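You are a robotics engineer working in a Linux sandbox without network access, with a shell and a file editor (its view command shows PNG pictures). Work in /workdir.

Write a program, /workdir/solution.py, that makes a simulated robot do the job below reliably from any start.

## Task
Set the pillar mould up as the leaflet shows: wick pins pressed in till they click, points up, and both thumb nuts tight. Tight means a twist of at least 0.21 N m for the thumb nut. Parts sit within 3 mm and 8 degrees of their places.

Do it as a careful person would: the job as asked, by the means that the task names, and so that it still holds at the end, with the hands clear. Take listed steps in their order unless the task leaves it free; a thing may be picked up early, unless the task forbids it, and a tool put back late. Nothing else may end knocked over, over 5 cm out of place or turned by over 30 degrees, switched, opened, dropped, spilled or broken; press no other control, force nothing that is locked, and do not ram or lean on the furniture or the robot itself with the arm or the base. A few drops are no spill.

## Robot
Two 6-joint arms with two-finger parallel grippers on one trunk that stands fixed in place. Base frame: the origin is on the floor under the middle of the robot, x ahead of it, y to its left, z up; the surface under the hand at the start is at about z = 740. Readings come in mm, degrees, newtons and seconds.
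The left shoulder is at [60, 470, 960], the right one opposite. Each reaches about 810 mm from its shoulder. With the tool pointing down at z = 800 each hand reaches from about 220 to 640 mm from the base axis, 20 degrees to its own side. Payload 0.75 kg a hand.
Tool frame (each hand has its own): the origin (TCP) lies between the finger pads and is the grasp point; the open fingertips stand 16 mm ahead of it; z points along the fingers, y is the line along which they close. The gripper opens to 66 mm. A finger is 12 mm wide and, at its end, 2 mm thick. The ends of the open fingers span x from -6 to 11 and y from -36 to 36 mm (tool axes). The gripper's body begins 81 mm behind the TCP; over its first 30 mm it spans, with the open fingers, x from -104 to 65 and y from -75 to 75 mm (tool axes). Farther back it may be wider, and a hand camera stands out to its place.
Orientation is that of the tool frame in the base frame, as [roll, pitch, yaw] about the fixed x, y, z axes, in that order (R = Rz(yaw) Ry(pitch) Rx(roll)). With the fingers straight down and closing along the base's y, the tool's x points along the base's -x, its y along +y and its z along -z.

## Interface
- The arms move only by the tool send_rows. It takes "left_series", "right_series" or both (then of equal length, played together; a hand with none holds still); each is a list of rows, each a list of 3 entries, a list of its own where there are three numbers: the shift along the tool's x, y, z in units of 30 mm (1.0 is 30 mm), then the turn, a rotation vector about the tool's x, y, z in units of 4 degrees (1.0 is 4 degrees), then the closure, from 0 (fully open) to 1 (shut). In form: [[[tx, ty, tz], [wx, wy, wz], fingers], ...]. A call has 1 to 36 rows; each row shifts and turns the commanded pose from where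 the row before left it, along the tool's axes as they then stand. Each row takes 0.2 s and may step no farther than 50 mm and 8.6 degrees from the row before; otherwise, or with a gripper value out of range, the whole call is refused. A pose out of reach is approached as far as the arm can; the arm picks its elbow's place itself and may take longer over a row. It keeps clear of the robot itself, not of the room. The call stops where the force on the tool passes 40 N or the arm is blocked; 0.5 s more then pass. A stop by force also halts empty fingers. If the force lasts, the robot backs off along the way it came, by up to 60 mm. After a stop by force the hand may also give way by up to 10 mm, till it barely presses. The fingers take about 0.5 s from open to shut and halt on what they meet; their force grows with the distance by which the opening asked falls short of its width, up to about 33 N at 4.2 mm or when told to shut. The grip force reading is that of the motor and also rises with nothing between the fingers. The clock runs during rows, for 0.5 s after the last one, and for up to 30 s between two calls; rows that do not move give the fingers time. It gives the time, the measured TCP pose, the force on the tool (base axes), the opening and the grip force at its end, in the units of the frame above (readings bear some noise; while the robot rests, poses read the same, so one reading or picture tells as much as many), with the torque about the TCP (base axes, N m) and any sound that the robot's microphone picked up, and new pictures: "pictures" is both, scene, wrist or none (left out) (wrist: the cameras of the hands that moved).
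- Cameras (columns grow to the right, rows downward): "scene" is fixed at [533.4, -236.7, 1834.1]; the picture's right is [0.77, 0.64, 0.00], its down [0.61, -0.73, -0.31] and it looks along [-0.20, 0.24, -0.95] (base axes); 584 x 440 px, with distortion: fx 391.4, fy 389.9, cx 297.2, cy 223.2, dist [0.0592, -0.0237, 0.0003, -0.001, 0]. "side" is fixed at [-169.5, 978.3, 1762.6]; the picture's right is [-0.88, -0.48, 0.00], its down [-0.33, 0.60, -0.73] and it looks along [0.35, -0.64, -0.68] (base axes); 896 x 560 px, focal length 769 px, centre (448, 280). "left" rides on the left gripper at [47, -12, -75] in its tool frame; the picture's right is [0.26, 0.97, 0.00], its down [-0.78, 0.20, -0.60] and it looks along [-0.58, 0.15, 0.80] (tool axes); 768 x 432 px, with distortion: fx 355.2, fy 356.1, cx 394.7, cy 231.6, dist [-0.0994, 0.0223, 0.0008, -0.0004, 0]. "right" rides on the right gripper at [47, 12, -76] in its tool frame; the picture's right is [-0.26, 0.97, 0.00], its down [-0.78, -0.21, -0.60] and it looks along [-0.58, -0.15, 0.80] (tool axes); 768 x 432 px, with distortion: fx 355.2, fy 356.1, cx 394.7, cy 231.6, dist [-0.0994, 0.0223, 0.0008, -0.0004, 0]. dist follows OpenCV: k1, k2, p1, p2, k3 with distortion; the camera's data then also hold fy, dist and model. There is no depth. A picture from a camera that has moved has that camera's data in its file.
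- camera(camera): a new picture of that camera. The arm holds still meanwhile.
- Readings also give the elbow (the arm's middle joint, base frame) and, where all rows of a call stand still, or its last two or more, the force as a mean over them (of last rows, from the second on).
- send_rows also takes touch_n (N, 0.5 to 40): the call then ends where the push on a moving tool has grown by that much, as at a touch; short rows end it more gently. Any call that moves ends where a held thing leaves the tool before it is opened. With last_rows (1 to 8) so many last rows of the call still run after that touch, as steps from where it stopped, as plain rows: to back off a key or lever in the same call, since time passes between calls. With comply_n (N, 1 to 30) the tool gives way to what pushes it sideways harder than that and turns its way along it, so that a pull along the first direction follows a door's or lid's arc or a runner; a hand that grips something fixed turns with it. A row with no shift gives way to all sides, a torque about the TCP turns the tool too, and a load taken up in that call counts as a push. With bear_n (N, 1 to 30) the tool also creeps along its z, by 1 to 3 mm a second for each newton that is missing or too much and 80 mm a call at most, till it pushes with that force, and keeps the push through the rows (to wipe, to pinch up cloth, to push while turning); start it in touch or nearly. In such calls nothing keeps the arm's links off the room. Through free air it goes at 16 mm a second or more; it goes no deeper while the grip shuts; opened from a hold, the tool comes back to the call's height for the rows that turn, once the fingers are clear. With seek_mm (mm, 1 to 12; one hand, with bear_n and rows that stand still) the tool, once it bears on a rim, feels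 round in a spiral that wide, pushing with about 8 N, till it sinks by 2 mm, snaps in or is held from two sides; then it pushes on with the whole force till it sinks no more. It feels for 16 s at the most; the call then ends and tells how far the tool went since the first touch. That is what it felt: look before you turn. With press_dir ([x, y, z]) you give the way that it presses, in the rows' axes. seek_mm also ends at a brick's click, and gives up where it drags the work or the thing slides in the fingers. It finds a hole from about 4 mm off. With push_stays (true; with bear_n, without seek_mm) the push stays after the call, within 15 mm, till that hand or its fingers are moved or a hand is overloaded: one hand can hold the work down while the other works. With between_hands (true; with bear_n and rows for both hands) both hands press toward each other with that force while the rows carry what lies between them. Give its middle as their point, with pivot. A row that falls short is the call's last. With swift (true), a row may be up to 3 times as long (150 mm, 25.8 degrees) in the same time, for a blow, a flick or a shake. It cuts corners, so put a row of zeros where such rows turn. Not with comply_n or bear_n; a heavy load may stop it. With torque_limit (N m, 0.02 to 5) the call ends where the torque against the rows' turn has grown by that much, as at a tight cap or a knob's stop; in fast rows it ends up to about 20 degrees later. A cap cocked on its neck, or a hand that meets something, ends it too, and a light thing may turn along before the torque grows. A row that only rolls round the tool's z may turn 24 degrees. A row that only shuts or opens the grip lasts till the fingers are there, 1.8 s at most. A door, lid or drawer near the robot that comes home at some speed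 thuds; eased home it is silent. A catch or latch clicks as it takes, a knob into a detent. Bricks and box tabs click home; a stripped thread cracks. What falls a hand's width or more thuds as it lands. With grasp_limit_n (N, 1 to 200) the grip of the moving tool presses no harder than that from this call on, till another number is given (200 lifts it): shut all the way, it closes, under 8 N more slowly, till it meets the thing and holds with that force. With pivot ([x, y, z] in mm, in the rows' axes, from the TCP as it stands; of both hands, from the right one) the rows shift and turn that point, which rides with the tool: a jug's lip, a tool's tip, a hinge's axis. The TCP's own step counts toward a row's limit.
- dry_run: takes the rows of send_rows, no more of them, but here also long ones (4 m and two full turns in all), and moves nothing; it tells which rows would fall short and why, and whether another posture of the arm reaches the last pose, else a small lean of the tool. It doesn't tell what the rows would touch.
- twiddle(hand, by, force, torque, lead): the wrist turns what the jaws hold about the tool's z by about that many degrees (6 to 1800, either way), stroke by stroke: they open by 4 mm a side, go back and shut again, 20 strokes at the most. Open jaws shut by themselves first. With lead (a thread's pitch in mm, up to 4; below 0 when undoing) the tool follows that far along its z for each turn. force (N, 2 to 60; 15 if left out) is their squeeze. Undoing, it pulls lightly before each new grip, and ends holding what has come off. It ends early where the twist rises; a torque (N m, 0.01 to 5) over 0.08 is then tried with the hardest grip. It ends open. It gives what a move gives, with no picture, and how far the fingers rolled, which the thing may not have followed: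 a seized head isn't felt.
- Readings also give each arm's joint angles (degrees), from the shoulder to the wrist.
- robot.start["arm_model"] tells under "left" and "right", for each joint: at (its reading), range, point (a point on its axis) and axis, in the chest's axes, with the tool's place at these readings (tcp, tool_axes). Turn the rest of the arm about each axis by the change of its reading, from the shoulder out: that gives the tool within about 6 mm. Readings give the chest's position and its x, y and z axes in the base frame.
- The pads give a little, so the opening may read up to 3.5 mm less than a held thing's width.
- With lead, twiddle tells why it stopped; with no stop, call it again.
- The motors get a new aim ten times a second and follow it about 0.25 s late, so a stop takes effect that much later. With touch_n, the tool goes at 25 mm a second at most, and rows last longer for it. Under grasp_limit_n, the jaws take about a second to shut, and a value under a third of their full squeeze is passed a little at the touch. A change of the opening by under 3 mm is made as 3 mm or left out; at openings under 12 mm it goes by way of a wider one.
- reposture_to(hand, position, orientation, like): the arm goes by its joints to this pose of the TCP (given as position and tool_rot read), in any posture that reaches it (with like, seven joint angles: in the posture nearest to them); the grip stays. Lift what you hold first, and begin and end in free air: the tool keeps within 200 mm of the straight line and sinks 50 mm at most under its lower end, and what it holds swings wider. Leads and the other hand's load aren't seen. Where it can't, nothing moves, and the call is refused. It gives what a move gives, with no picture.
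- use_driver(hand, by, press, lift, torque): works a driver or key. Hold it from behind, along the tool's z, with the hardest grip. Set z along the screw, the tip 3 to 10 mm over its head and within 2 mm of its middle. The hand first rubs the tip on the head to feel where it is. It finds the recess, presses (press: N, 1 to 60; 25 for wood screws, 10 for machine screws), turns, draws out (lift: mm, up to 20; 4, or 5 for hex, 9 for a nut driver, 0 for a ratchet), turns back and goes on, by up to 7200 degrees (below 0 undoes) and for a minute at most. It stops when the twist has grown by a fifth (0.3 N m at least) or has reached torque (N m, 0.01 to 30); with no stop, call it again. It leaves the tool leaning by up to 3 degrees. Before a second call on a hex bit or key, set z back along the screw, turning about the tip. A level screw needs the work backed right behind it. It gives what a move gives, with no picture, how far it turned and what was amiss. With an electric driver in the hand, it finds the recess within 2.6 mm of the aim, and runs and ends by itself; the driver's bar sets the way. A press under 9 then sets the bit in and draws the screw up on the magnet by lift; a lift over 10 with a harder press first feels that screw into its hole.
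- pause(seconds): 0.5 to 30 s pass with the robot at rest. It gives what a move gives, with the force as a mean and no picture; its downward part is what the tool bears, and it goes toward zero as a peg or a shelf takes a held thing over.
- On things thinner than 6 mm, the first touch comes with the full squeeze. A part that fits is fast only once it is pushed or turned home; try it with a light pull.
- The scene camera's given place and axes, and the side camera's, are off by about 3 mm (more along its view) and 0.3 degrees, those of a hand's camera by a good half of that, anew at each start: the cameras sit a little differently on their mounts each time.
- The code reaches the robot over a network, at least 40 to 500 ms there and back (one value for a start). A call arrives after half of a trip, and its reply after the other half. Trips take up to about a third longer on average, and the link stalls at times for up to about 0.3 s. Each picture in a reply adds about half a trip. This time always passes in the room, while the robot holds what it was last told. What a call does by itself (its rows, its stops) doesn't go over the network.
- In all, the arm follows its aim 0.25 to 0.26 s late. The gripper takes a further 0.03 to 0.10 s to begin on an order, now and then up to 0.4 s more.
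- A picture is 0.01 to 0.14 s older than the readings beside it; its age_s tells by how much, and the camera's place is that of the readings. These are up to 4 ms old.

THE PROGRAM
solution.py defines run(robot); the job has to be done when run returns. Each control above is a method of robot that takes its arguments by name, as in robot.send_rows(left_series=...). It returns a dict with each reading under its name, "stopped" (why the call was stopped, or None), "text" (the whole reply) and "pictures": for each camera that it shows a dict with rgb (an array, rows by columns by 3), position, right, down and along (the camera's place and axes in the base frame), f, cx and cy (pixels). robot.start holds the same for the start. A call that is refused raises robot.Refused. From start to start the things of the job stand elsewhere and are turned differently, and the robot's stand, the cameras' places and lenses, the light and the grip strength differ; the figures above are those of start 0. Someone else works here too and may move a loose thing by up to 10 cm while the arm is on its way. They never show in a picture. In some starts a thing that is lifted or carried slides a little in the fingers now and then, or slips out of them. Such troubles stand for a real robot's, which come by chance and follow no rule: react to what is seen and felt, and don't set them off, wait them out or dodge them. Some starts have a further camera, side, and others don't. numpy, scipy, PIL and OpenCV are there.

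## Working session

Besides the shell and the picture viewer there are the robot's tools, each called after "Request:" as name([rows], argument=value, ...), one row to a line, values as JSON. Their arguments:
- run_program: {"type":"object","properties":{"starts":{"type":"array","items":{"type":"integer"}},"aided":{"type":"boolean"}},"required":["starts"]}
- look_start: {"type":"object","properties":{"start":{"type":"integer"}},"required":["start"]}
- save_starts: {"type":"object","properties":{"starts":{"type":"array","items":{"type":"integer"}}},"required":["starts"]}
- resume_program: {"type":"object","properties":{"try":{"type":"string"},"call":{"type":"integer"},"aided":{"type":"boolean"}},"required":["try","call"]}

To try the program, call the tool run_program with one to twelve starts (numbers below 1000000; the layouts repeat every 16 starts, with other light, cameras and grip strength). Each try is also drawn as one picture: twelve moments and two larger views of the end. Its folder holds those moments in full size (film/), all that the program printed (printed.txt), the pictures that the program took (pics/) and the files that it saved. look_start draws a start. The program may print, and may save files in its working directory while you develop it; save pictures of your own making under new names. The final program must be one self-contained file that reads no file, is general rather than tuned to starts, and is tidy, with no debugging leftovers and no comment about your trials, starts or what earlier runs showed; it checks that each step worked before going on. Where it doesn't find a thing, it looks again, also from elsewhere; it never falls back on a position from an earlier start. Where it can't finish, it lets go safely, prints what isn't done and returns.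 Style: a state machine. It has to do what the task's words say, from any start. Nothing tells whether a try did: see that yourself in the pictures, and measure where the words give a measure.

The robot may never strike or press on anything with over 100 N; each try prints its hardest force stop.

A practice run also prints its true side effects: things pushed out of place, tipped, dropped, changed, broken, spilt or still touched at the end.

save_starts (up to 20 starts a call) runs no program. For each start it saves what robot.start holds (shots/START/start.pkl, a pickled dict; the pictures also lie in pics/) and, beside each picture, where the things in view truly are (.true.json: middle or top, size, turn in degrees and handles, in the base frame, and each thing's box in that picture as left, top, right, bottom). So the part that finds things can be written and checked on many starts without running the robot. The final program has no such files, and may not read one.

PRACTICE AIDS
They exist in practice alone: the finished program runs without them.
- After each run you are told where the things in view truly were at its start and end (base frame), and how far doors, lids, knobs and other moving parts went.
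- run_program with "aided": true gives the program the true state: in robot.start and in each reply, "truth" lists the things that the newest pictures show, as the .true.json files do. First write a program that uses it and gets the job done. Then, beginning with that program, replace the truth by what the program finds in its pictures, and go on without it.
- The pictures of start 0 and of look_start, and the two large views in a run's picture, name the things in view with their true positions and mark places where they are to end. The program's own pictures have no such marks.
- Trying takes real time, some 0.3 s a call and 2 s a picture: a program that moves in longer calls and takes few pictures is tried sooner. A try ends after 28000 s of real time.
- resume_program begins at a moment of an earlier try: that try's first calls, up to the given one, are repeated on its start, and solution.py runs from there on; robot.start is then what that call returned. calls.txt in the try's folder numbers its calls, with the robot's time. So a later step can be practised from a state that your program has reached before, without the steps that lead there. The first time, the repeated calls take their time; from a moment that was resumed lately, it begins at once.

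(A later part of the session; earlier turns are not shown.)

```bash
cd /workdir && cat src/80_job.py dev/x_log.py build.py; cat dev/s.sh dev/g.sh dev/mm.py dev/lib.py
```

```text
# ---------------------------------------------------------------- the job

MOST_TROUBLES = 10


class State(enum.Enum):
    SURVEY, CALIBRATE, SEARCH, CHOOSE, PULL, PICK, FIT, SET_DOWN, TIGHTEN, RECOVER, GIVE_UP, FINISH, DONE = range(13)


class Job:
    """The state machine. Each state is a method of the same name that returns the next state."""

    def __init__(self, robot):
        self.robot, self.hands, self.steps = robot, Hands(robot), leaflet_steps()
        self.room, self.base = self.hands.room, self.hands.room.base
        self.site = self.move = self.spot = self.next_pull = None
        self.choices_left, self.troubles, self.calibrated = 60, 0, False

    def run(self):
        state = State.SURVEY
        while state is not State.DONE:
            try:
                state = getattr(self, state.name.lower())()
            except (Trouble, self.robot.Refused) as trouble:
                print("%s: %s" % (state.name.lower(), trouble))
                self.troubles += 1
                after = {State.GIVE_UP: State.FINISH, State.FINISH: State.DONE}
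                state = after.get(state, State.RECOVER if self.troubles < MOST_TROUBLES else State.GIVE_UP)

    def overview(self):
        """The arms stand elsewhere after each trouble, so that they do not hide a thing twice."""
        return self.hands.overview((0, 40, 80)[self.troubles % 3])

    def survey(self):
        view, large = self.overview(), (self.room.leaflet, self.base, self.room.board, self.room.block)
        for thing in large:
            thing.put(None)
        for thing in large:
            places = leaflet_candidates(view) if thing.model is LEAFLET else Chart([view], self.room.things).candidates(thing.model, 0.45)
            if not places:
                raise Trouble("the %s was not found" % thing.model.name)
            thing.put(places[0])
        return State.CALIBRATE

    def calibrate(self):
        for arm in self.hands.arms:
            if not self.hands.calibrate(arm, self.base):
                raise Trouble("the %s camera did not find the base" % arm.side)
        self.calibrated = True
        for holder in (self.room.board, self.room.block):
            self.look_again(holder)
        return State.SEARCH

    def look_again(self, thing):
        if not self.hands.inspect(thing, self.hands.nearest_arms(thing.position)[0], radius=28, turns=range(-15, 16, 3)):
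            thing.put(None)

    def search(self):
        if not all(thing.known for thing in self.room.inventory):
            view = self.overview()
            for thing in self.room.inventory:
                self.hands.search(thing)
            if self.room.bounds is None:
                self.room.bounds = table_bounds(view, self.room.things)
        self.hands.views.clear()
        return State.CHOOSE

    def open_steps(self):
        """The open sites of the steps that are done at one stand of the base."""
        steps = [[site for site in step if not site.done] for step in self.steps]
        return list(filter(None, steps[:2])) or list(filter(None, steps[2:]))

    def choose(self):
        steps = self.open_steps()
        self.choices_left -= 1
        if not steps or self.choices_left < 0:
            return State.GIVE_UP if steps else State.FINISH
        if self.move and self.move.arm.load:
            return State.FIT if self.site else self.put_aside()
        self.move, planner = None, StandPlanner(self.room, self.hands.arms, steps)
        pulls, in_the_way = planner.search()
        track = planner.track(pulls)
        if in_the_way:
            return self.relay(in_the_way, track)
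        if pulls:
            self.next_pull = pulls[0]
            return State.PULL
        sites = [site for site in steps[0] if planner.ease(track, site)[0]] or steps[0]
        if not sites[0].part:
            self.site = sites[0]
            return State.TIGHTEN
        for tilt, self.site in itertools.product(TILTS, sites):
            part, goal = self.site.part, self.base.place @ self.site.seat
            for thing, arm in itertools.product(self.room.spare(part), self.hands.arms):
                for self.move in self.hands.takes(arm, thing, [tilt] * (tilt <= part.tilt + 15)):
                    if self.hands.can_land(self.move, goal, part.hover(tilt)):
                        return State.PICK
        return self.relay([thing for site in sites for thing in self.room.spare(site.part) if thing.model is not PIN], track)

    def find_spot(self, thing, moves, track):
        """Chooses a move and a spot for setting the thing down: off the base's track, and handy for the arm that is to fit it."""
        part = thing.model
        site = next(site for step in self.steps for site in step if site.part is part and not site.done)
        fitter = self.hands.nearest_arms(spots(track[-1:], [site.seat[:2, 3]])[0, 0])[0]
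        floor = FloorMap(self.room, [other for other in self.room.things if not other.carrier and other is not thing])
        stands = box(np.arange(200, 700, 20), np.arange(-600, 601, 20), np.arange(0, part.period, 15 if part is not BAR else 30))
        outline = spots(stands, part.cloud[::len(part.cloud) // 24, :2])
        space = np.min([floor(outline).min(1)] + [beside_base(stand[None], outline).min(1) for stand in track], axis=0)
        score = np.minimum(space, 60) - np.linalg.norm(stands[:, :2] - thing.position[:2], axis=1) / 15
        usable = (space > 18) & within_reach(fitter, stands[:, :2], TABLE + 130, spare=15)
        for stand, move in itertools.product(stands[usable][np.argsort(-score[usable])][:300], moves):
            spot = stand_pose(stand)
            if self.hands.can_land(move, spot, 35) and any(self.hands.takes(fitter, thing, [0], spot)):
                self.site, self.move, self.spot = None, move, spot
                return True
        return False

    def relay(self, things, track):
        for thing in things:
            moves = [move for arm in self.hands.nearest_arms(thing.position)
                     for move in itertools.islice(self.hands.takes(arm, thing, (0, 10, 20, 30, 40, 50, 60, 65, 70)), 4)]
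            if self.find_spot(thing, moves, track):
                return State.PICK
        raise Trouble("no way to go on was found")

    def put_aside(self):
        """Plans to set the load down, so that it can be taken afresh. A pin goes back into its hole."""
        arm, thing = self.move.arm, self.move.thing
        if thing.model is PIN:
            self.site, self.spot = None, levelled(thing.place)
        elif not self.find_spot(thing, [Move(arm, thing, None, inv(arm.hold))], stand_of(self.base)):
            raise Trouble("there is no room for the %s" % thing.model.name)
        return State.SET_DOWN

    def pull(self):
        post, direction, length = self.next_pull
        if not any(self.hands.pull(self.base, post, direction, length * share) for share in (1, 0.7, 0.4)):
            raise Trouble("the base's post is out of reach")
        return State.CHOOSE

    def pick(self):
        self.hands.pick(self.move)
        return State.FIT if self.site else State.SET_DOWN

    def fit(self):
        if not self.hands.fit(self.move.arm, self.base, self.site.seat):
            return self.put_aside()
        self.site.done = True
        return State.CHOOSE

    def set_down(self):
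        self.hands.set_down(self.move.arm, self.spot)
        return State.CHOOSE

    def tighten(self):
        nut = min((nut for nut in self.room.of(NUT) if nut.carrier is self.base), key=lambda nut: norm(nut.seat[:3, 3] - self.site.seat[:3, 3]))
        arms = [arm for arm in self.hands.nearest_arms(nut.position) if len(self.hands.free_roll(arm, nut)) > 8]
        if not arms:
            raise Trouble("no hand can turn the thumb nut")
        self.hands.tighten(arms[0], nut)
        self.site.done = True
        return State.CHOOSE

    def recover(self):
        """Lifts the hands clear, and looks again for the things that the step was about."""
        self.hands.views.clear()
        if not self.calibrated:
            return State.SURVEY
        for arm in self.hands.arms:
            if arm.load and not arm.holds(arm.load.model.width):
                arm.load = None
                return State.FINISH
            self.hands.back_off(arm)
        sought = [self.move.thing.carrier or self.move.thing] if self.move and not self.move.arm.load else [self.base]
        for thing in sought:
            if thing.known:
                self.look_again(thing)
        return State.SEARCH

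    def give_up(self):
        """Puts a part that is still in a hand back where it was taken from."""
        for arm in self.hands.arms:
            self.hands.back_off(arm)
            if arm.load:
                self.hands.set_down(arm, arm.load.place)
        return State.FINISH

    def finish(self):
        left = [site.part.name if site.part else "tightening" for step in self.steps for site in step if not site.done]
        print("Not done: " + ", ".join(left) if left else "The mould is set up.")
        for arm in self.hands.arms:
            self.hands.park(arm)
        return State.DONE


def run(robot):
    Job(robot).run()
import pickle,sys,time
np.set_printoptions(suppress=True,linewidth=200,precision=2)
_LOG=open('log.txt','w'); _N=[0]; _STATE={'truth':None}
def note(*a): print(_N[0],*a,file=_LOG,flush=True)
def _chain():
    f=sys._getframe(2); n=[]
    while f and f.f_code.co_name!='run': n.append(f.f_code.co_name); f=f.f_back
    return '<'.join([x for x in n if x not in('send','send_rows','follow','wrapped')][:3])
class Spy:
    def __init__(s,robot): s.r=robot; s.start=robot.start; s.Refused=robot.Refused; s.n=0
    def __getattr__(s,name):
        def call(**kw):
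            r=getattr(s.r,name)(**kw); _N[0]+=1
            if r.get('truth'): _STATE['truth']=r['truth']
            if name=='camera' and kw['camera']=='scene': pickle.dump(r['pictures']['scene'],open('scene.pkl' if _N[0]<9 else 'scene_%04d.pkl'%_N[0],'wb'))
            if name=='camera': note('camera',kw['camera'],_chain()); return r
            side=kw.get('hand') or ('left' if 'left_series' in kw else 'right')
            extra=[l for l in r['text'].split('\n') if l and not l.startswith(('t:','left_','right_','chest','picture','truth','stops so')) and 'joints allow' not in l]
            note(_chain(),side[0],'t%.0f'%r['t'],np.array(r[side+'_position']),'F',np.array(r[side+'_wrist_force']).round(),'T',r[side+'_wrist_torque'][2],'w',r[side+'_gripper_width'],int(r[side+'_finger_force']),' | '.join(extra)[:300])
            return r
        return call
_fit=fit_outline
def _draw(view,f,shapes,covers):
    if not hasattr(view,'im'): view.im=cv2.resize(view.rgb[:,:,::-1].astype(np.uint8),None,fx=2,fy=2,interpolation=cv2.INTER_CUBIC); view.n=_N[0]
    for p in (Outline(view,f.pose,shapes,covers,4).pixels+0.5)*2-0.5: cv2.circle(view.im,(int(round(p[0])),int(round(p[1]))),1,(0,255,0) if f.share>0.6 else (255,0,255),-1)
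    cv2.imwrite('fit_%04d.jpg'%view.n,view.im[::-1,::-1],[cv2.IMWRITE_JPEG_QUALITY,85])
def fit_outline(view,start,shapes,covers,prior,*a,**k):
    f=_fit(view,start,shapes,covers,prior,*a,**k); who=sys._getframe(1).f_code.co_name; f.shapes,f.covers=shapes,covers
    if who not in('sight','calibrate','refine','sight_pin') or view.size[0]!=768: return f
    th=sys._getframe(1).f_locals.get('thing')
    note('   fit',th.model.name if th else who,'%.2f'%f.share,f.count,'d',twist_of(inv(prior)@f.pose).round(1)); _draw(view,f,shapes,covers)
    return f
_ch=Hands.check_hold
def _check_hold(s,arm,view,*a,**k):
    h=arm.hold; pickle.dump(dict(rgb=cv2.imencode('.png',view.rgb.astype(np.uint8))[1],focal=view.focal,middle=view.middle,dist=view.dist,mount=arm.mount,hold=h,opening=arm.opening,name=arm.load.model.name,tool=arm.tool),open('hold_%04d.pkl'%_N[0],'wb'))
    f=_ch(s,arm,view,*a,**k); _draw(view,Fit(inv(arm.mount)@arm.hold,f.hits),PIN_ENDS if arm.load.model is PIN else f.shapes,f.covers); g=(0,0,arm.load.model.grip-8)
    note('   hold',arm.load.model.name,'%.2f'%f.share,f.count,'slid',(apply(arm.hold,g)-apply(h,g)).round(1),rotvec(arm.hold[:3,:3]@h[:3,:3].T).round(1)); return f
Hands.check_hold=_check_hold
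def tru(name,near=None):
    T=[t for t in _STATE['truth'] or [] if name in t['name']]
    if near is not None: T=sorted(T,key=lambda t:norm(np.array(t['centre'][:2])-near[:2]))[:1]
    return [(t['centre'],t['yaw'],t['tilt']) for t in T]
def _traced(cls,name,show):
    f=getattr(cls,name)
    def wrapped(s,*a,**k):
        r=f(s,*a,**k); note('##',name,*show(s,r,*a)); return r
    setattr(cls,name,wrapped)
def _tilt(g): return round(float(np.degrees(np.arccos(-g[2,2]))))
_traced(Job,'choose',lambda s,r:(r.name,s.next_pull and np.array(s.next_pull)) if r.name=='PULL' else (r.name,s.move.arm.side,s.move.thing.model.name,'tilt',_tilt(s.move.take),s.site.seat[0,3] if s.site else s.spot[:2,3]) if r.name=='PICK' else (r.name,))
def _miss(arm,door):
    f=sys._getframe(1)
    while 'seen' not in f.f_locals: f=f.f_back
    return rot_z(-yaw_of(arm.tool))@((arm.tool@arm.hold)[:3,3]-f.f_locals['seen'][:3,3])
_traced(Hands,'probe',lambda s,r,arm,door:(arm.load.model.name,'tilt',_tilt(arm.tool),_miss(arm,door)))
_traced(Hands,'sink',lambda s,r,arm,door:(r,_miss(arm,door)))
_traced(Hands,'click',lambda s,r,arm,door:(r,_miss(arm,door)))
_traced(Hands,'fit',lambda s,r,*a:(r,))
_traced(Hands,'set_down',lambda s,r,*a:())
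_traced(Hands,'pull',lambda s,r,base,*a:(r,base.position,'%.1f'%yaw_of(base.place),tru('base')))
_traced(Job,'search',lambda s,r:(s.room.bounds.round().tolist(),[(t.model.name[:5],*np.r_[t.position[:2],yaw_of(t.place)].round().astype(int).tolist()) for t in s.room.things if not t.carrier]))
_traced(Hands,'calibrate',lambda s,r,arm,base:(arm.side,r,arm.offsets))
_traced(Hands,'tighten',lambda s,r,arm,nut:(arm.side,))
_traced(Hands,'wring',lambda s,r,arm,room:('%.2f'%r,))
_FOL=[]; _fol=Arm.follow
def follow(s,path,learn=True):
    a=(s.joints.copy(),s.aim.copy(),s.sag.copy(),s.play.copy()); _fol(s,path,learn); _FOL.append((_N[0],s.side,sys._getframe(1).f_code.co_name,learn,*a,np.array(path[-4:]),s.aim.copy(),s.joints.copy()))
Arm.follow=follow
_print=print
def print(*a,**k):
    _print(*a,**k)
    if not k: note('## !!',*a)
def run(robot):
    try: Job(Spy(robot)).run()
    finally: pickle.dump(_FOL,open('follow.pkl','wb'))
import glob,sys
s=''.join(open(f).read() for f in sorted(glob.glob('/workdir/src/*.py')))
for f in sys.argv[1:]: s+='\n\n'+open('/workdir/dev/'+f+'.py').read()
open('/workdir/solution.py','w').write(s); compile(s,'solution.py','exec'); print(len(s.splitlines()),'lines')
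#!/bin/bash
# s.sh RUN : one-paragraph summary of each run folder matching RUN
for d in $(ls -d /workdir/runs/$1*); do echo -n "$(basename $d): "; grep "##" $d/log.txt | python3 -c "
import sys,re
o=[]
for l in sys.stdin:
    n,_,k,*r=l.split(); r=' '.join(r)
    if k=='probe':
        m=r.replace('wick ','').replace('bridge ','').replace('thumb ','')[:3]+(lambda t:t if int(t)>4 else '')(re.search(r'tilt (\d+)',r)[1])
        if o and o[-1][-1]=='.': o[-1]+='.'
        else: o.append(n+':'+m+'.')
    elif k=='fit': o[-1]=o[-1][:-1].replace('.','-')+('' if 'True' in r else ' NOFIT@'+n)
    elif k=='pull': o.append(n+':P')
    elif k=='tighten': o.append(n+':T'+r.split()[-1]*(len(r.split())>1))
    elif k=='wring': o.append(r)
    elif k=='set_down': o.append(n+':down')
    elif k=='!!': o.append('['+n+' '+r[:60].replace(' is not where it was','?')+']')
print(*o)"; done
#!/bin/bash
# g.sh RUN from to : compact log lines
f=$(ls -d /workdir/runs/*$1 | tail -1)/log.txt
awk -v a=$2 -v b=$3 '$1>=a && $1<=b' $f | grep -v " camera " | sed -E 's/ +/ /g; s/\[ /[/g; s/\. / /g; s/\.\]/]/g; s/ t[0-9]+//' | cut -c1-${4:-170}
# mm.py cols scale box run:n run:n ... : crops of fit overlays from several runs
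import sys,cv2,glob,os,numpy as np
cols,sc,box,*ns=sys.argv[1:]; cols=int(cols); sc=float(sc); x,y,w,h=map(int,box.split(',')) if ',' in box else (0,0,1536,864); ims=[]
if os.path.exists('/workdir/tmp/a.png'): os.remove('/workdir/tmp/a.png')
for s in ns:
    if ':' in s: run,n=s.split(':')
    else: n=s
    d=sorted(glob.glob(f'/workdir/runs/*_start{run}'))[-1] if '_' not in run else glob.glob(f'/workdir/runs/{run}*')[0]
    im=cv2.imread(f'{d}/fit_{int(n):04d}.jpg')[y:y+h,x:x+w]; im=cv2.resize(im,None,fx=sc,fy=sc,interpolation=cv2.INTER_AREA if sc<1 else cv2.INTER_CUBIC)
    cv2.putText(im,run+':'+n,(4,16),0,0.55,(0,255,255),1); ims.append(im)
H,W=ims[0].shape[:2]; M=np.zeros(((len(ims)+cols-1)//cols*H,cols*W,3),np.uint8)
for k,i in enumerate(ims): M[k//cols*H:k//cols*H+H,k%cols*W:k%cols*W+W]=i
cv2.imwrite('/workdir/tmp/a.png',M)
import sys,os,pickle,time,glob; os.system('cd /workdir && cp solution.py tmp/keep.py; python3 build.py x_layouts x_setup >/dev/null && cp solution.py tmp/sol.py; cp tmp/keep.py solution.py; rm -f tmp/a.png'); sys.path.insert(0,'/workdir/tmp')
from sol import *
np.set_printoptions(suppress=True,linewidth=200,precision=2)
PARTS={p.name:p for p in [PIN,BAR,WASHER,NUT,*TUBES.values()]}
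def load_hold(f):
    d=pickle.load(open(f,'rb')); v=View.__new__(View); v.rgb=cv2.imdecode(d['rgb'],1).astype(np.float32); v.size=np.array([768,432]); v.focal,v.middle,v.dist,v.blurred=d['focal'],d['middle'],d['dist'],{}; v.place=d['tool']@d['mount']; return d,v
def montage(ims,cols):
    H,W=max(i.shape[0] for i in ims),max(i.shape[1] for i in ims); M=np.zeros(((len(ims)+cols-1)//cols*H,cols*W,3),np.uint8)
    for k,i in enumerate(ims): M[k//cols*H:k//cols*H+i.shape[0],k%cols*W:k%cols*W+i.shape[1]]=i
    cv2.imwrite('/workdir/tmp/a.png',M)
def crop(v,c,w,h,s,label='',pts=(),col=(0,255,0)):
    x,y=int(c[0]-w/2),int(c[1]-h/2); im=cv2.warpAffine(v.rgb[:,:,::-1].astype(np.uint8),np.array([[s,0,s*(0.5-x)-0.5],[0,s,s*(0.5-y)-0.5]],float),(int(w*s),int(h*s)),flags=cv2.INTER_CUBIC)
    for p in pts: cv2.circle(im,(int(s*(p[0]+0.5-x)),int(s*(p[1]+0.5-y))),1,col,-1)
    cv2.putText(im,label,(2,12),0,0.4,(0,255,255),1); return im
```

```bash
cd /workdir && bash dev/g.sh 031_start62 240 285 200; python3 dev/mm.py 2 0.5 all 62:262 ; ls runs/031_start62 | head -100 | tr '\n' ' '
```

```text
240 grip<pick<pick l [432.6 9.9 825.5] F [6 -7 7] T -0.05 w 42.2 26 
241 glide<pick<pick l [432.8 10.5 840.3] F [-0 0 -8] T -0.04 w 42.2 26 
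242 travel<travel<hover l [369.9 23.3 982.1] F [14 -20 4] T -0.01 w 42.2 26 
243 travel<travel<hover l [314.6 17.7 956.4] F [6 -9 4] T -0.05 w 42.2 26 
244 nudge<settle<hover l [317.5 16.7 962.4] F [-4 6 -6] T 0.01 w 42.2 26 
245 fit base 1.00 50 d [0.2 0.5 -1.1 0.1 -0 0.2]
245 hold square tube 0.69 290 slid [-1.5 -0 4.5] [0.2 -1.7 0.2]
246 glide<draw_near<fit l [319.2 15.3 883.3] F [1 -2 4] T 0.0 w 42.2 25 
247 hold square tube 0.95 398 slid [-1 -0.1 -0.1] [0.1 0.8 0.1]
247 fit base 0.87 105 d [0.2 0.2 -0.1 0.1 0 0.2]
248 glide<probe<fit l [318.1 16.6 865.1] F [-1 2 3] T 0.02 w 42.2 26 
249 nudge<line_up<probe l [317.8 16.3 865.1] F [-2 4 2] T -0.01 w 42.2 26 
250 nudge<line_up<probe l [318.1 16 865.3] F [-4 7 -0] T -0.04 w 42.2 25 
251 swing<probe<fit l [317.8 16.7 860.1] F [-6 11 1] T -0.01 w 42.2 26 
252 swing<probe<fit l [317 17.7 854.5] F [-3 3 2] T 0.0 w 42.2 26 
253 swing<probe<fit l [317.3 17.3 851.5] F [-2 3 3] T -0.04 w 42.2 26 
253 ## probe square tube tilt 3 [0.52 0.85 -5.67]
254 glide<sink<fit l [317.9 16.9 844.5] F [3 -4 6] T -0.02 w 42.2 25 
255 hold square tube 0.95 352 slid [-1.1 -0 -0.1] [-0.1 0.2 0.1]
255 ## sink True [-0.63 0.12 -12.56]
256 press<let_go<fit l [317.9 16.9 845.9] F [-5 11 -4] T 0.01 w 42.2 26 
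257 grip<let_go<fit l [317.9 16.7 846 ] F [-1 0 0] T -0.02 w 53.1 0 
258 glide<let_go<fit l [318.2 17.4 913.7] F [1 1 -7] T -0.07 w 53.1 0 
258 ## fit True
258 ## choose PICK left round tube tilt 20 [460 100]
259 grip<pick<pick l [318.5 17 914.9] F [5 -8 -4] T -0.02 w 65.9 0 
260 travel<travel<pick l [541.6 68.7 915.4] F [-16 15 -1] T -0.02 w 65.9 0 
261 travel<travel<pick l [558.7 73.8 868.6] F [1 -2 5] T -0.03 w 65.9 0 
262 fit round tube 0.59 152 d [0.1 0.3 -0.9 0 0.1 0.7]
262 ## !! pick: the round tube is not where it was
263 press<back_off<recover l [559 73.8 870.5] F [-10 8 -3] T -0.02 w 65.9 0 
264 grip<back_off<recover l [559.1 73.7 870.8] F [-10 7 -3] T 0.0 w 65.9 0 
265 glide<back_off<recover l [557 75.1 927.7] F [1 -1 -7] T 0.02 w 65.9 0 
266 travel<travel<inspect l [504.3 101.6 947.2] F [18 -14 1] T 0.05 w 65.9 0 
267 travel<travel<inspect l [449.3 135.7 948.9] F [13 -11 0] T 0.03 w 65.9 0 
268 fit round tube 0.77 118 d [3 -2.6 -3.3 -0.1 -0 1.4]
268 ## search [[239.0, -547.0], [863.0, 547.0]] [('leafl', 749, -155, -95), ('base', 318, 94, 91), ('parts', 510, -322, -99), ('pin b', 538, 259, 93), ('round', 561, 80, 12)]
268 ## choose PICK left round tube tilt 20 [460 100]
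269 grip<pick<pick l [449 135.7 949 ] F [11 -10 0] T 0.02 w 65.9 0 
270 travel<travel<pick l [556.9 75.7 913.2] F [-19 15 -3] T -0.01 w 65.9 0 
271 travel<travel<pick l [560.9 74.1 868.7] F [3 -2 4] T 0.01 w 65.9 0 
272 fit round tube 0.57 146 d [0.4 -0.2 -0.8 -0.1 -0.1 -0.8]
272 ## !! pick: the round tube is not where it was
273 press<back_off<recover l [560.6 74.4 865.9] F [14 -13 1] T 0.04 w 65.9 0 
274 grip<back_off<recover l [560.5 74.5 865.8] F [14 -11 2] T 0.02 w 65.9 0 
275 glide<back_off<recover l [559.7 76.1 920.6] F [0 1 -7] T -0.01 w 65.9 0 
276 travel<travel<inspect l [503.5 103.1 944.1] F [17 -15 1] T 0.01 w 65.9 0 
277 travel<travel<inspect l [450.8 135.6 947.8] F [14 -11 0] T 0.0 w 65.9 0 
278 fit round tube 0.77 118 d [1.8 -2.5 -3.1 -0.1 0 0.4]
278 ## search [[239.0, -547.0], [863.0, 547.0]] [('leafl', 749, -155, -95), ('base', 318, 94, 91), ('parts', 510, -322, -99), ('pin b', 538, 259, 93), ('round', 560, 80, 18)]
278 ## choose PICK left round tube tilt 20 [460 100]
279 grip<pick<pick l [449.7 135.7 948.1] F [13 -11 -1] T -0.01 w 65.9 0 
280 travel<travel<pick l [556.8 75.4 913 ] F [-21 15 -2] T 0.05 w 65.9 0 
281 travel<travel<pick l [560.7 74.5 868.5] F [1 -0 6] T 0.0 w 65.9 0 
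282 fit round tube 0.58 149 d [0.3 -0.4 -1.2 0.1 0.3 -0.1]
282 ## !! pick: the round tube is not where it was
283 press<back_off<recover l [560.8 75 866.6] F [4 -4 -1] T -0.01 w 65.9 0 
284 grip<back_off<recover l [560.8 75 866.8] F [-2 2 -2] T 0.01 w 65.9 0 
285 glide<back_off<recover l [559.8 76.2 922.3] F [0 0 -7] T 0.01 w 65.9 0 
calls.txt film film.png fit_0008.jpg fit_0011.jpg fit_0014.jpg fit_0017.jpg fit_0019.jpg fit_0024.jpg fit_0027.jpg fit_0030.jpg fit_0033.jpg fit_0036.jpg fit_0039.jpg fit_0044.jpg fit_0050.jpg fit_0053.jpg fit_0056.jpg fit_0059.jpg fit_0065.jpg fit_0079.jpg fit_0085.jpg fit_0105.jpg fit_0109.jpg fit_0112.jpg fit_0122.jpg fit_0124.jpg fit_0140.jpg fit_0143.jpg fit_0152.jpg fit_0154.jpg fit_0171.jpg fit_0173.jpg fit_0186.jpg fit_0188.jpg fit_0204.jpg fit_0206.jpg fit_0216.jpg fit_0218.jpg fit_0224.jpg fit_0231.jpg fit_0233.jpg fit_0245.jpg fit_0247.jpg fit_0255.jpg fit_0262.jpg fit_0268.jpg fit_0272.jpg fit_0278.jpg fit_0282.jpg fit_0288.jpg fit_0292.jpg fit_0298.jpg fit_0302.jpg fit_0308.jpg fit_0312.jpg fit_0318.jpg fit_0322.jpg fit_0328.jpg fit_0332.jpg fit_0334.jpg fit_0340.jpg fit_0344.jpg fit_0350.jpg fit_0354.jpg follow.pkl hold_0122.pkl hold_0124.pkl hold_0152.pkl hold_0154.pkl hold_0186.pkl hold_0188.pkl hold_0216.pkl hold_0218.pkl hold_0224.pkl hold_0245.pkl hold_0247.pkl hold_0255.pkl log.txt pics printed.txt scene.pkl scene_0047.pkl solution.py 
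```

```bash
cd /workdir && bash dev/g.sh 031_start49 596 630 240; ls runs/031_start49 | grep -v fit_ | grep -v hold_; ls runs/031_start49/film; cat runs/031_start49/printed.txt
```

```text
596 swing<probe<fit r [405.1 -304.7 889.3] F [-4 -1 2] T 0.0 w 29.0 33 
596 ## probe thumb nut tilt 1 [-0.19 -0.3 -5.6 ]
597 glide<sink<fit r [405.5 -304.7 881.4] F [2 2 6] T -0.04 w 29.0 32 
598 hold thumb nut 0.86 124 slid [0.3 0 -0.4] [-0 0.7 0 ]
598 ## sink True [-0.13 -0.11 -13.11]
599 press<let_go<fit r [405.3 -304.7 880.2] F [1 0 -4] T -0.03 w 29.0 32 
600 grip<let_go<fit r [405.3 -304.7 880.3] F [1 -1 -4] T -0.03 w 39.1 0 
601 glide<let_go<fit r [403.5 -306.4 909.7] F [-0 0 -9] T 0.03 w 39.1 0 
601 ## fit True
601 ## choose PICK right thumb nut tilt 0 122.0
602 grip<pick<pick r [403.5 -306.1 910.7] F [-1 2 -7] T 0.02 w 66.1 0 
603 travel<travel<pick r [479.9 -436.7 885.8] F [2 0 6] T 0.09 w 66.1 0 
604 travel<travel<pick r [471.6 -438.6 824.1] F [2 -1 6] T -0.01 w 66.1 0 
605 fit thumb nut 0.93 102 d [0.1 0.2 -0.6 0 0 0.3]
606 glide<pick<pick r [468.9 -435.6 805.4] F [1 0 6] T 0.03 w 50.9 0 
607 nudge<settle<pick r [468.6 -436.9 805.5] F [-8 -0 0] T 0.04 w 50.9 0 
608 nudge<settle<pick r [469.6 -438.1 806.6] F [-11 -1 -0] T 0.01 w 50.9 0 
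609 fit thumb nut 0.89 110 d [0.1 0.3 -0.8 -0 -0 -0.3]
610 glide<pick<pick r [471.7 -437.7 782 ] F [3 0 6] T 0.06 w 50.9 0 
611 nudge<settle<pick r [470.4 -438.1 778.9] F [-3 0 4] T -0.04 w 50.9 0 
612 grip<pick<pick r [470.3 -438.5 778.5] F [-2 -0 5] T -0.07 w 29.0 33 
613 glide<pick<pick r [469.1 -438.4 798.5] F [4 1 -10] T 0.03 w 29.0 34 
614 travel<travel<hover r [469.3 -433.8 907.8] F [1 0 1] T -0.01 w 0.0 24 stopped in row 5 (right hand): the held thing left the tool; the commanded pose is now the measured one
614 ## !! fit: the thumb nut slipped out
614 ## !! Not done: thumb nut, tightening, tightening
615 travel<park<finish r [288.6 -471 1052.5] F [10 1 4] T -0.01 w 0.0 24 
616 travel<park<finish r [239.5 -476 1062.3] F [8 0 5] T 0.02 w 0.0 24 
calls.txt
film
film.png
follow.pkl
log.txt
pics
printed.txt
scene.pkl
scene_0045.pkl
scene_0288.pkl
solution.py
00_0s.png
01_40s.png
02_97s.png
03_133s.png
04_211s.png
05_293s.png
06_453s.png
07_595s.png
08_738s.png
09_865s.png
10_1064s.png
11_1206s.png
pick: the round tube is not where it was
fit: the thumb nut slipped out
Not done: thumb nut, tightening, tightening
```

View /workdir/tmp/a.png

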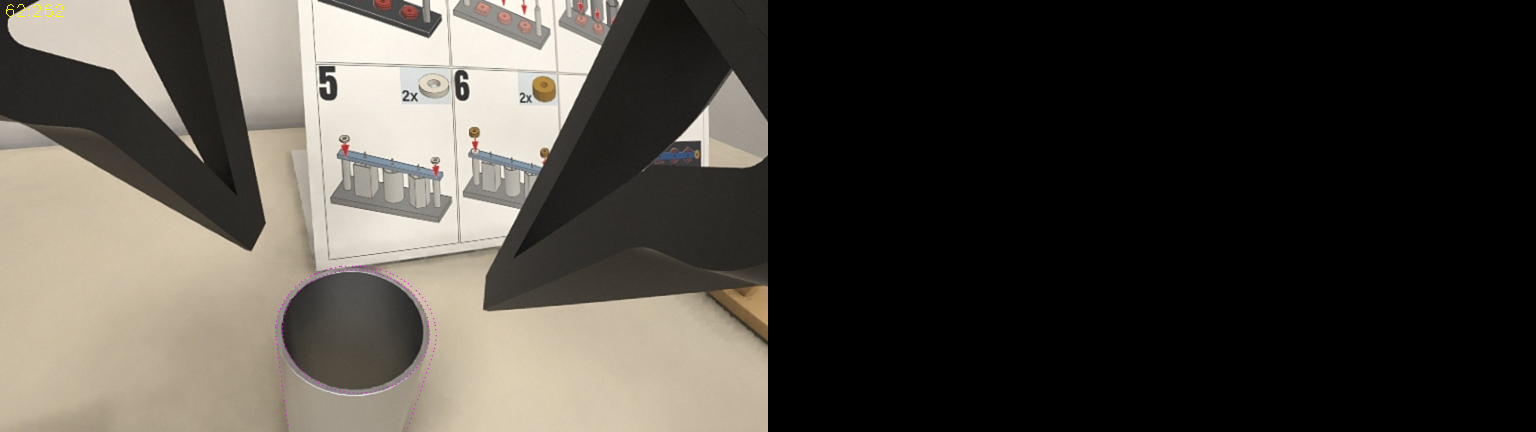

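View /workdir/runs/031_start49/film.png

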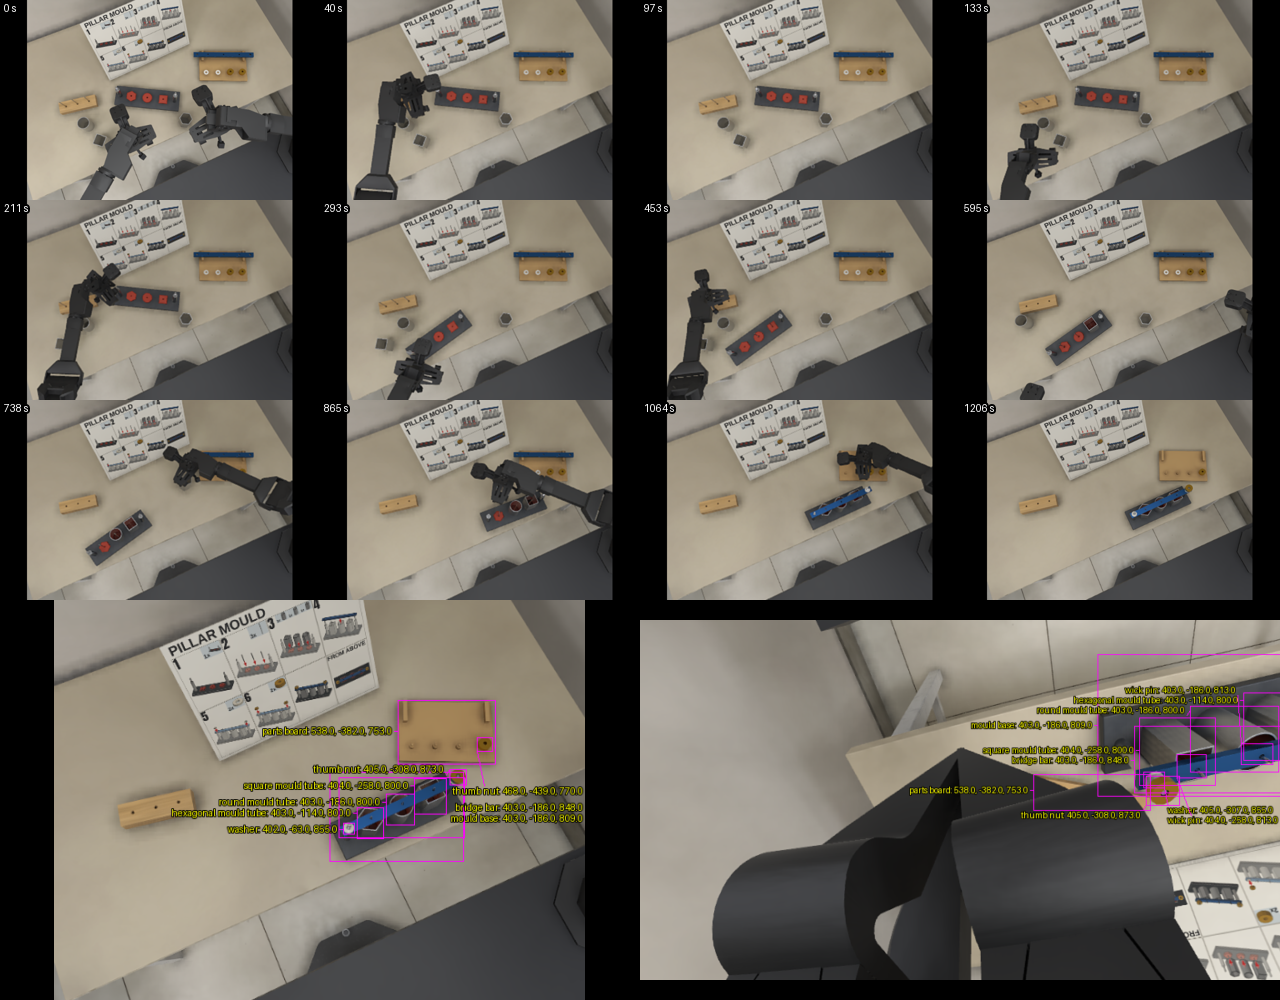

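```bash
cd /workdir && python3 dev/mm.py 3 1.2 500,480,420,384 62:262 272 282; bash dev/g.sh 029_start29 474 482 200; ls runs/031_start62/pics | grep 26
```

```text
474 glide<pick<pick r [563.3 -266.2 807 ] F [4 2 5] T 0.01 w 44.0 0 
475 fit bridge bar 1.00 157 d [0.9 -0.4 0.8 0 -0 -0 ]
476 glide<pick<pick r [563.2 -265.8 780.9] F [3 1 4] T -0.06 w 44.0 0 
477 nudge<settle<pick r [562.1 -266.3 777.4] F [8 3 3] T 0.0 w 44.0 0 
478 grip<pick<pick r [561.8 -266.3 776.9] F [-6 -2 2] T -0.02 w 21.6 33 
479 glide<pick<pick r [560.9 -266.8 796.4] F [5 1 -9] T -0.01 w 21.6 33 
480 travel<travel<hover r [465.1 -112.2 915.2] F [6 6 2] T -0.03 w 0.0 24 heard: thud | stopped in row 10 (right hand): the held thing left the tool; the commanded pose is now the measured one
480 ## !! fit: the bridge bar slipped out
480 ## !! Not done: bridge bar, washer, washer, thumb nut, thumb nut, tightening, tightening
481 travel<park<finish r [283.7 -453 1075.5] F [10 1 5] T 0.05 w 0.0 24 
482 travel<park<finish r [233.1 -472.8 1062 ] F [8 2 4] T 0.01 w 0.0 24 
266_left.json
266_left.png
268_left.json
268_left.png
```

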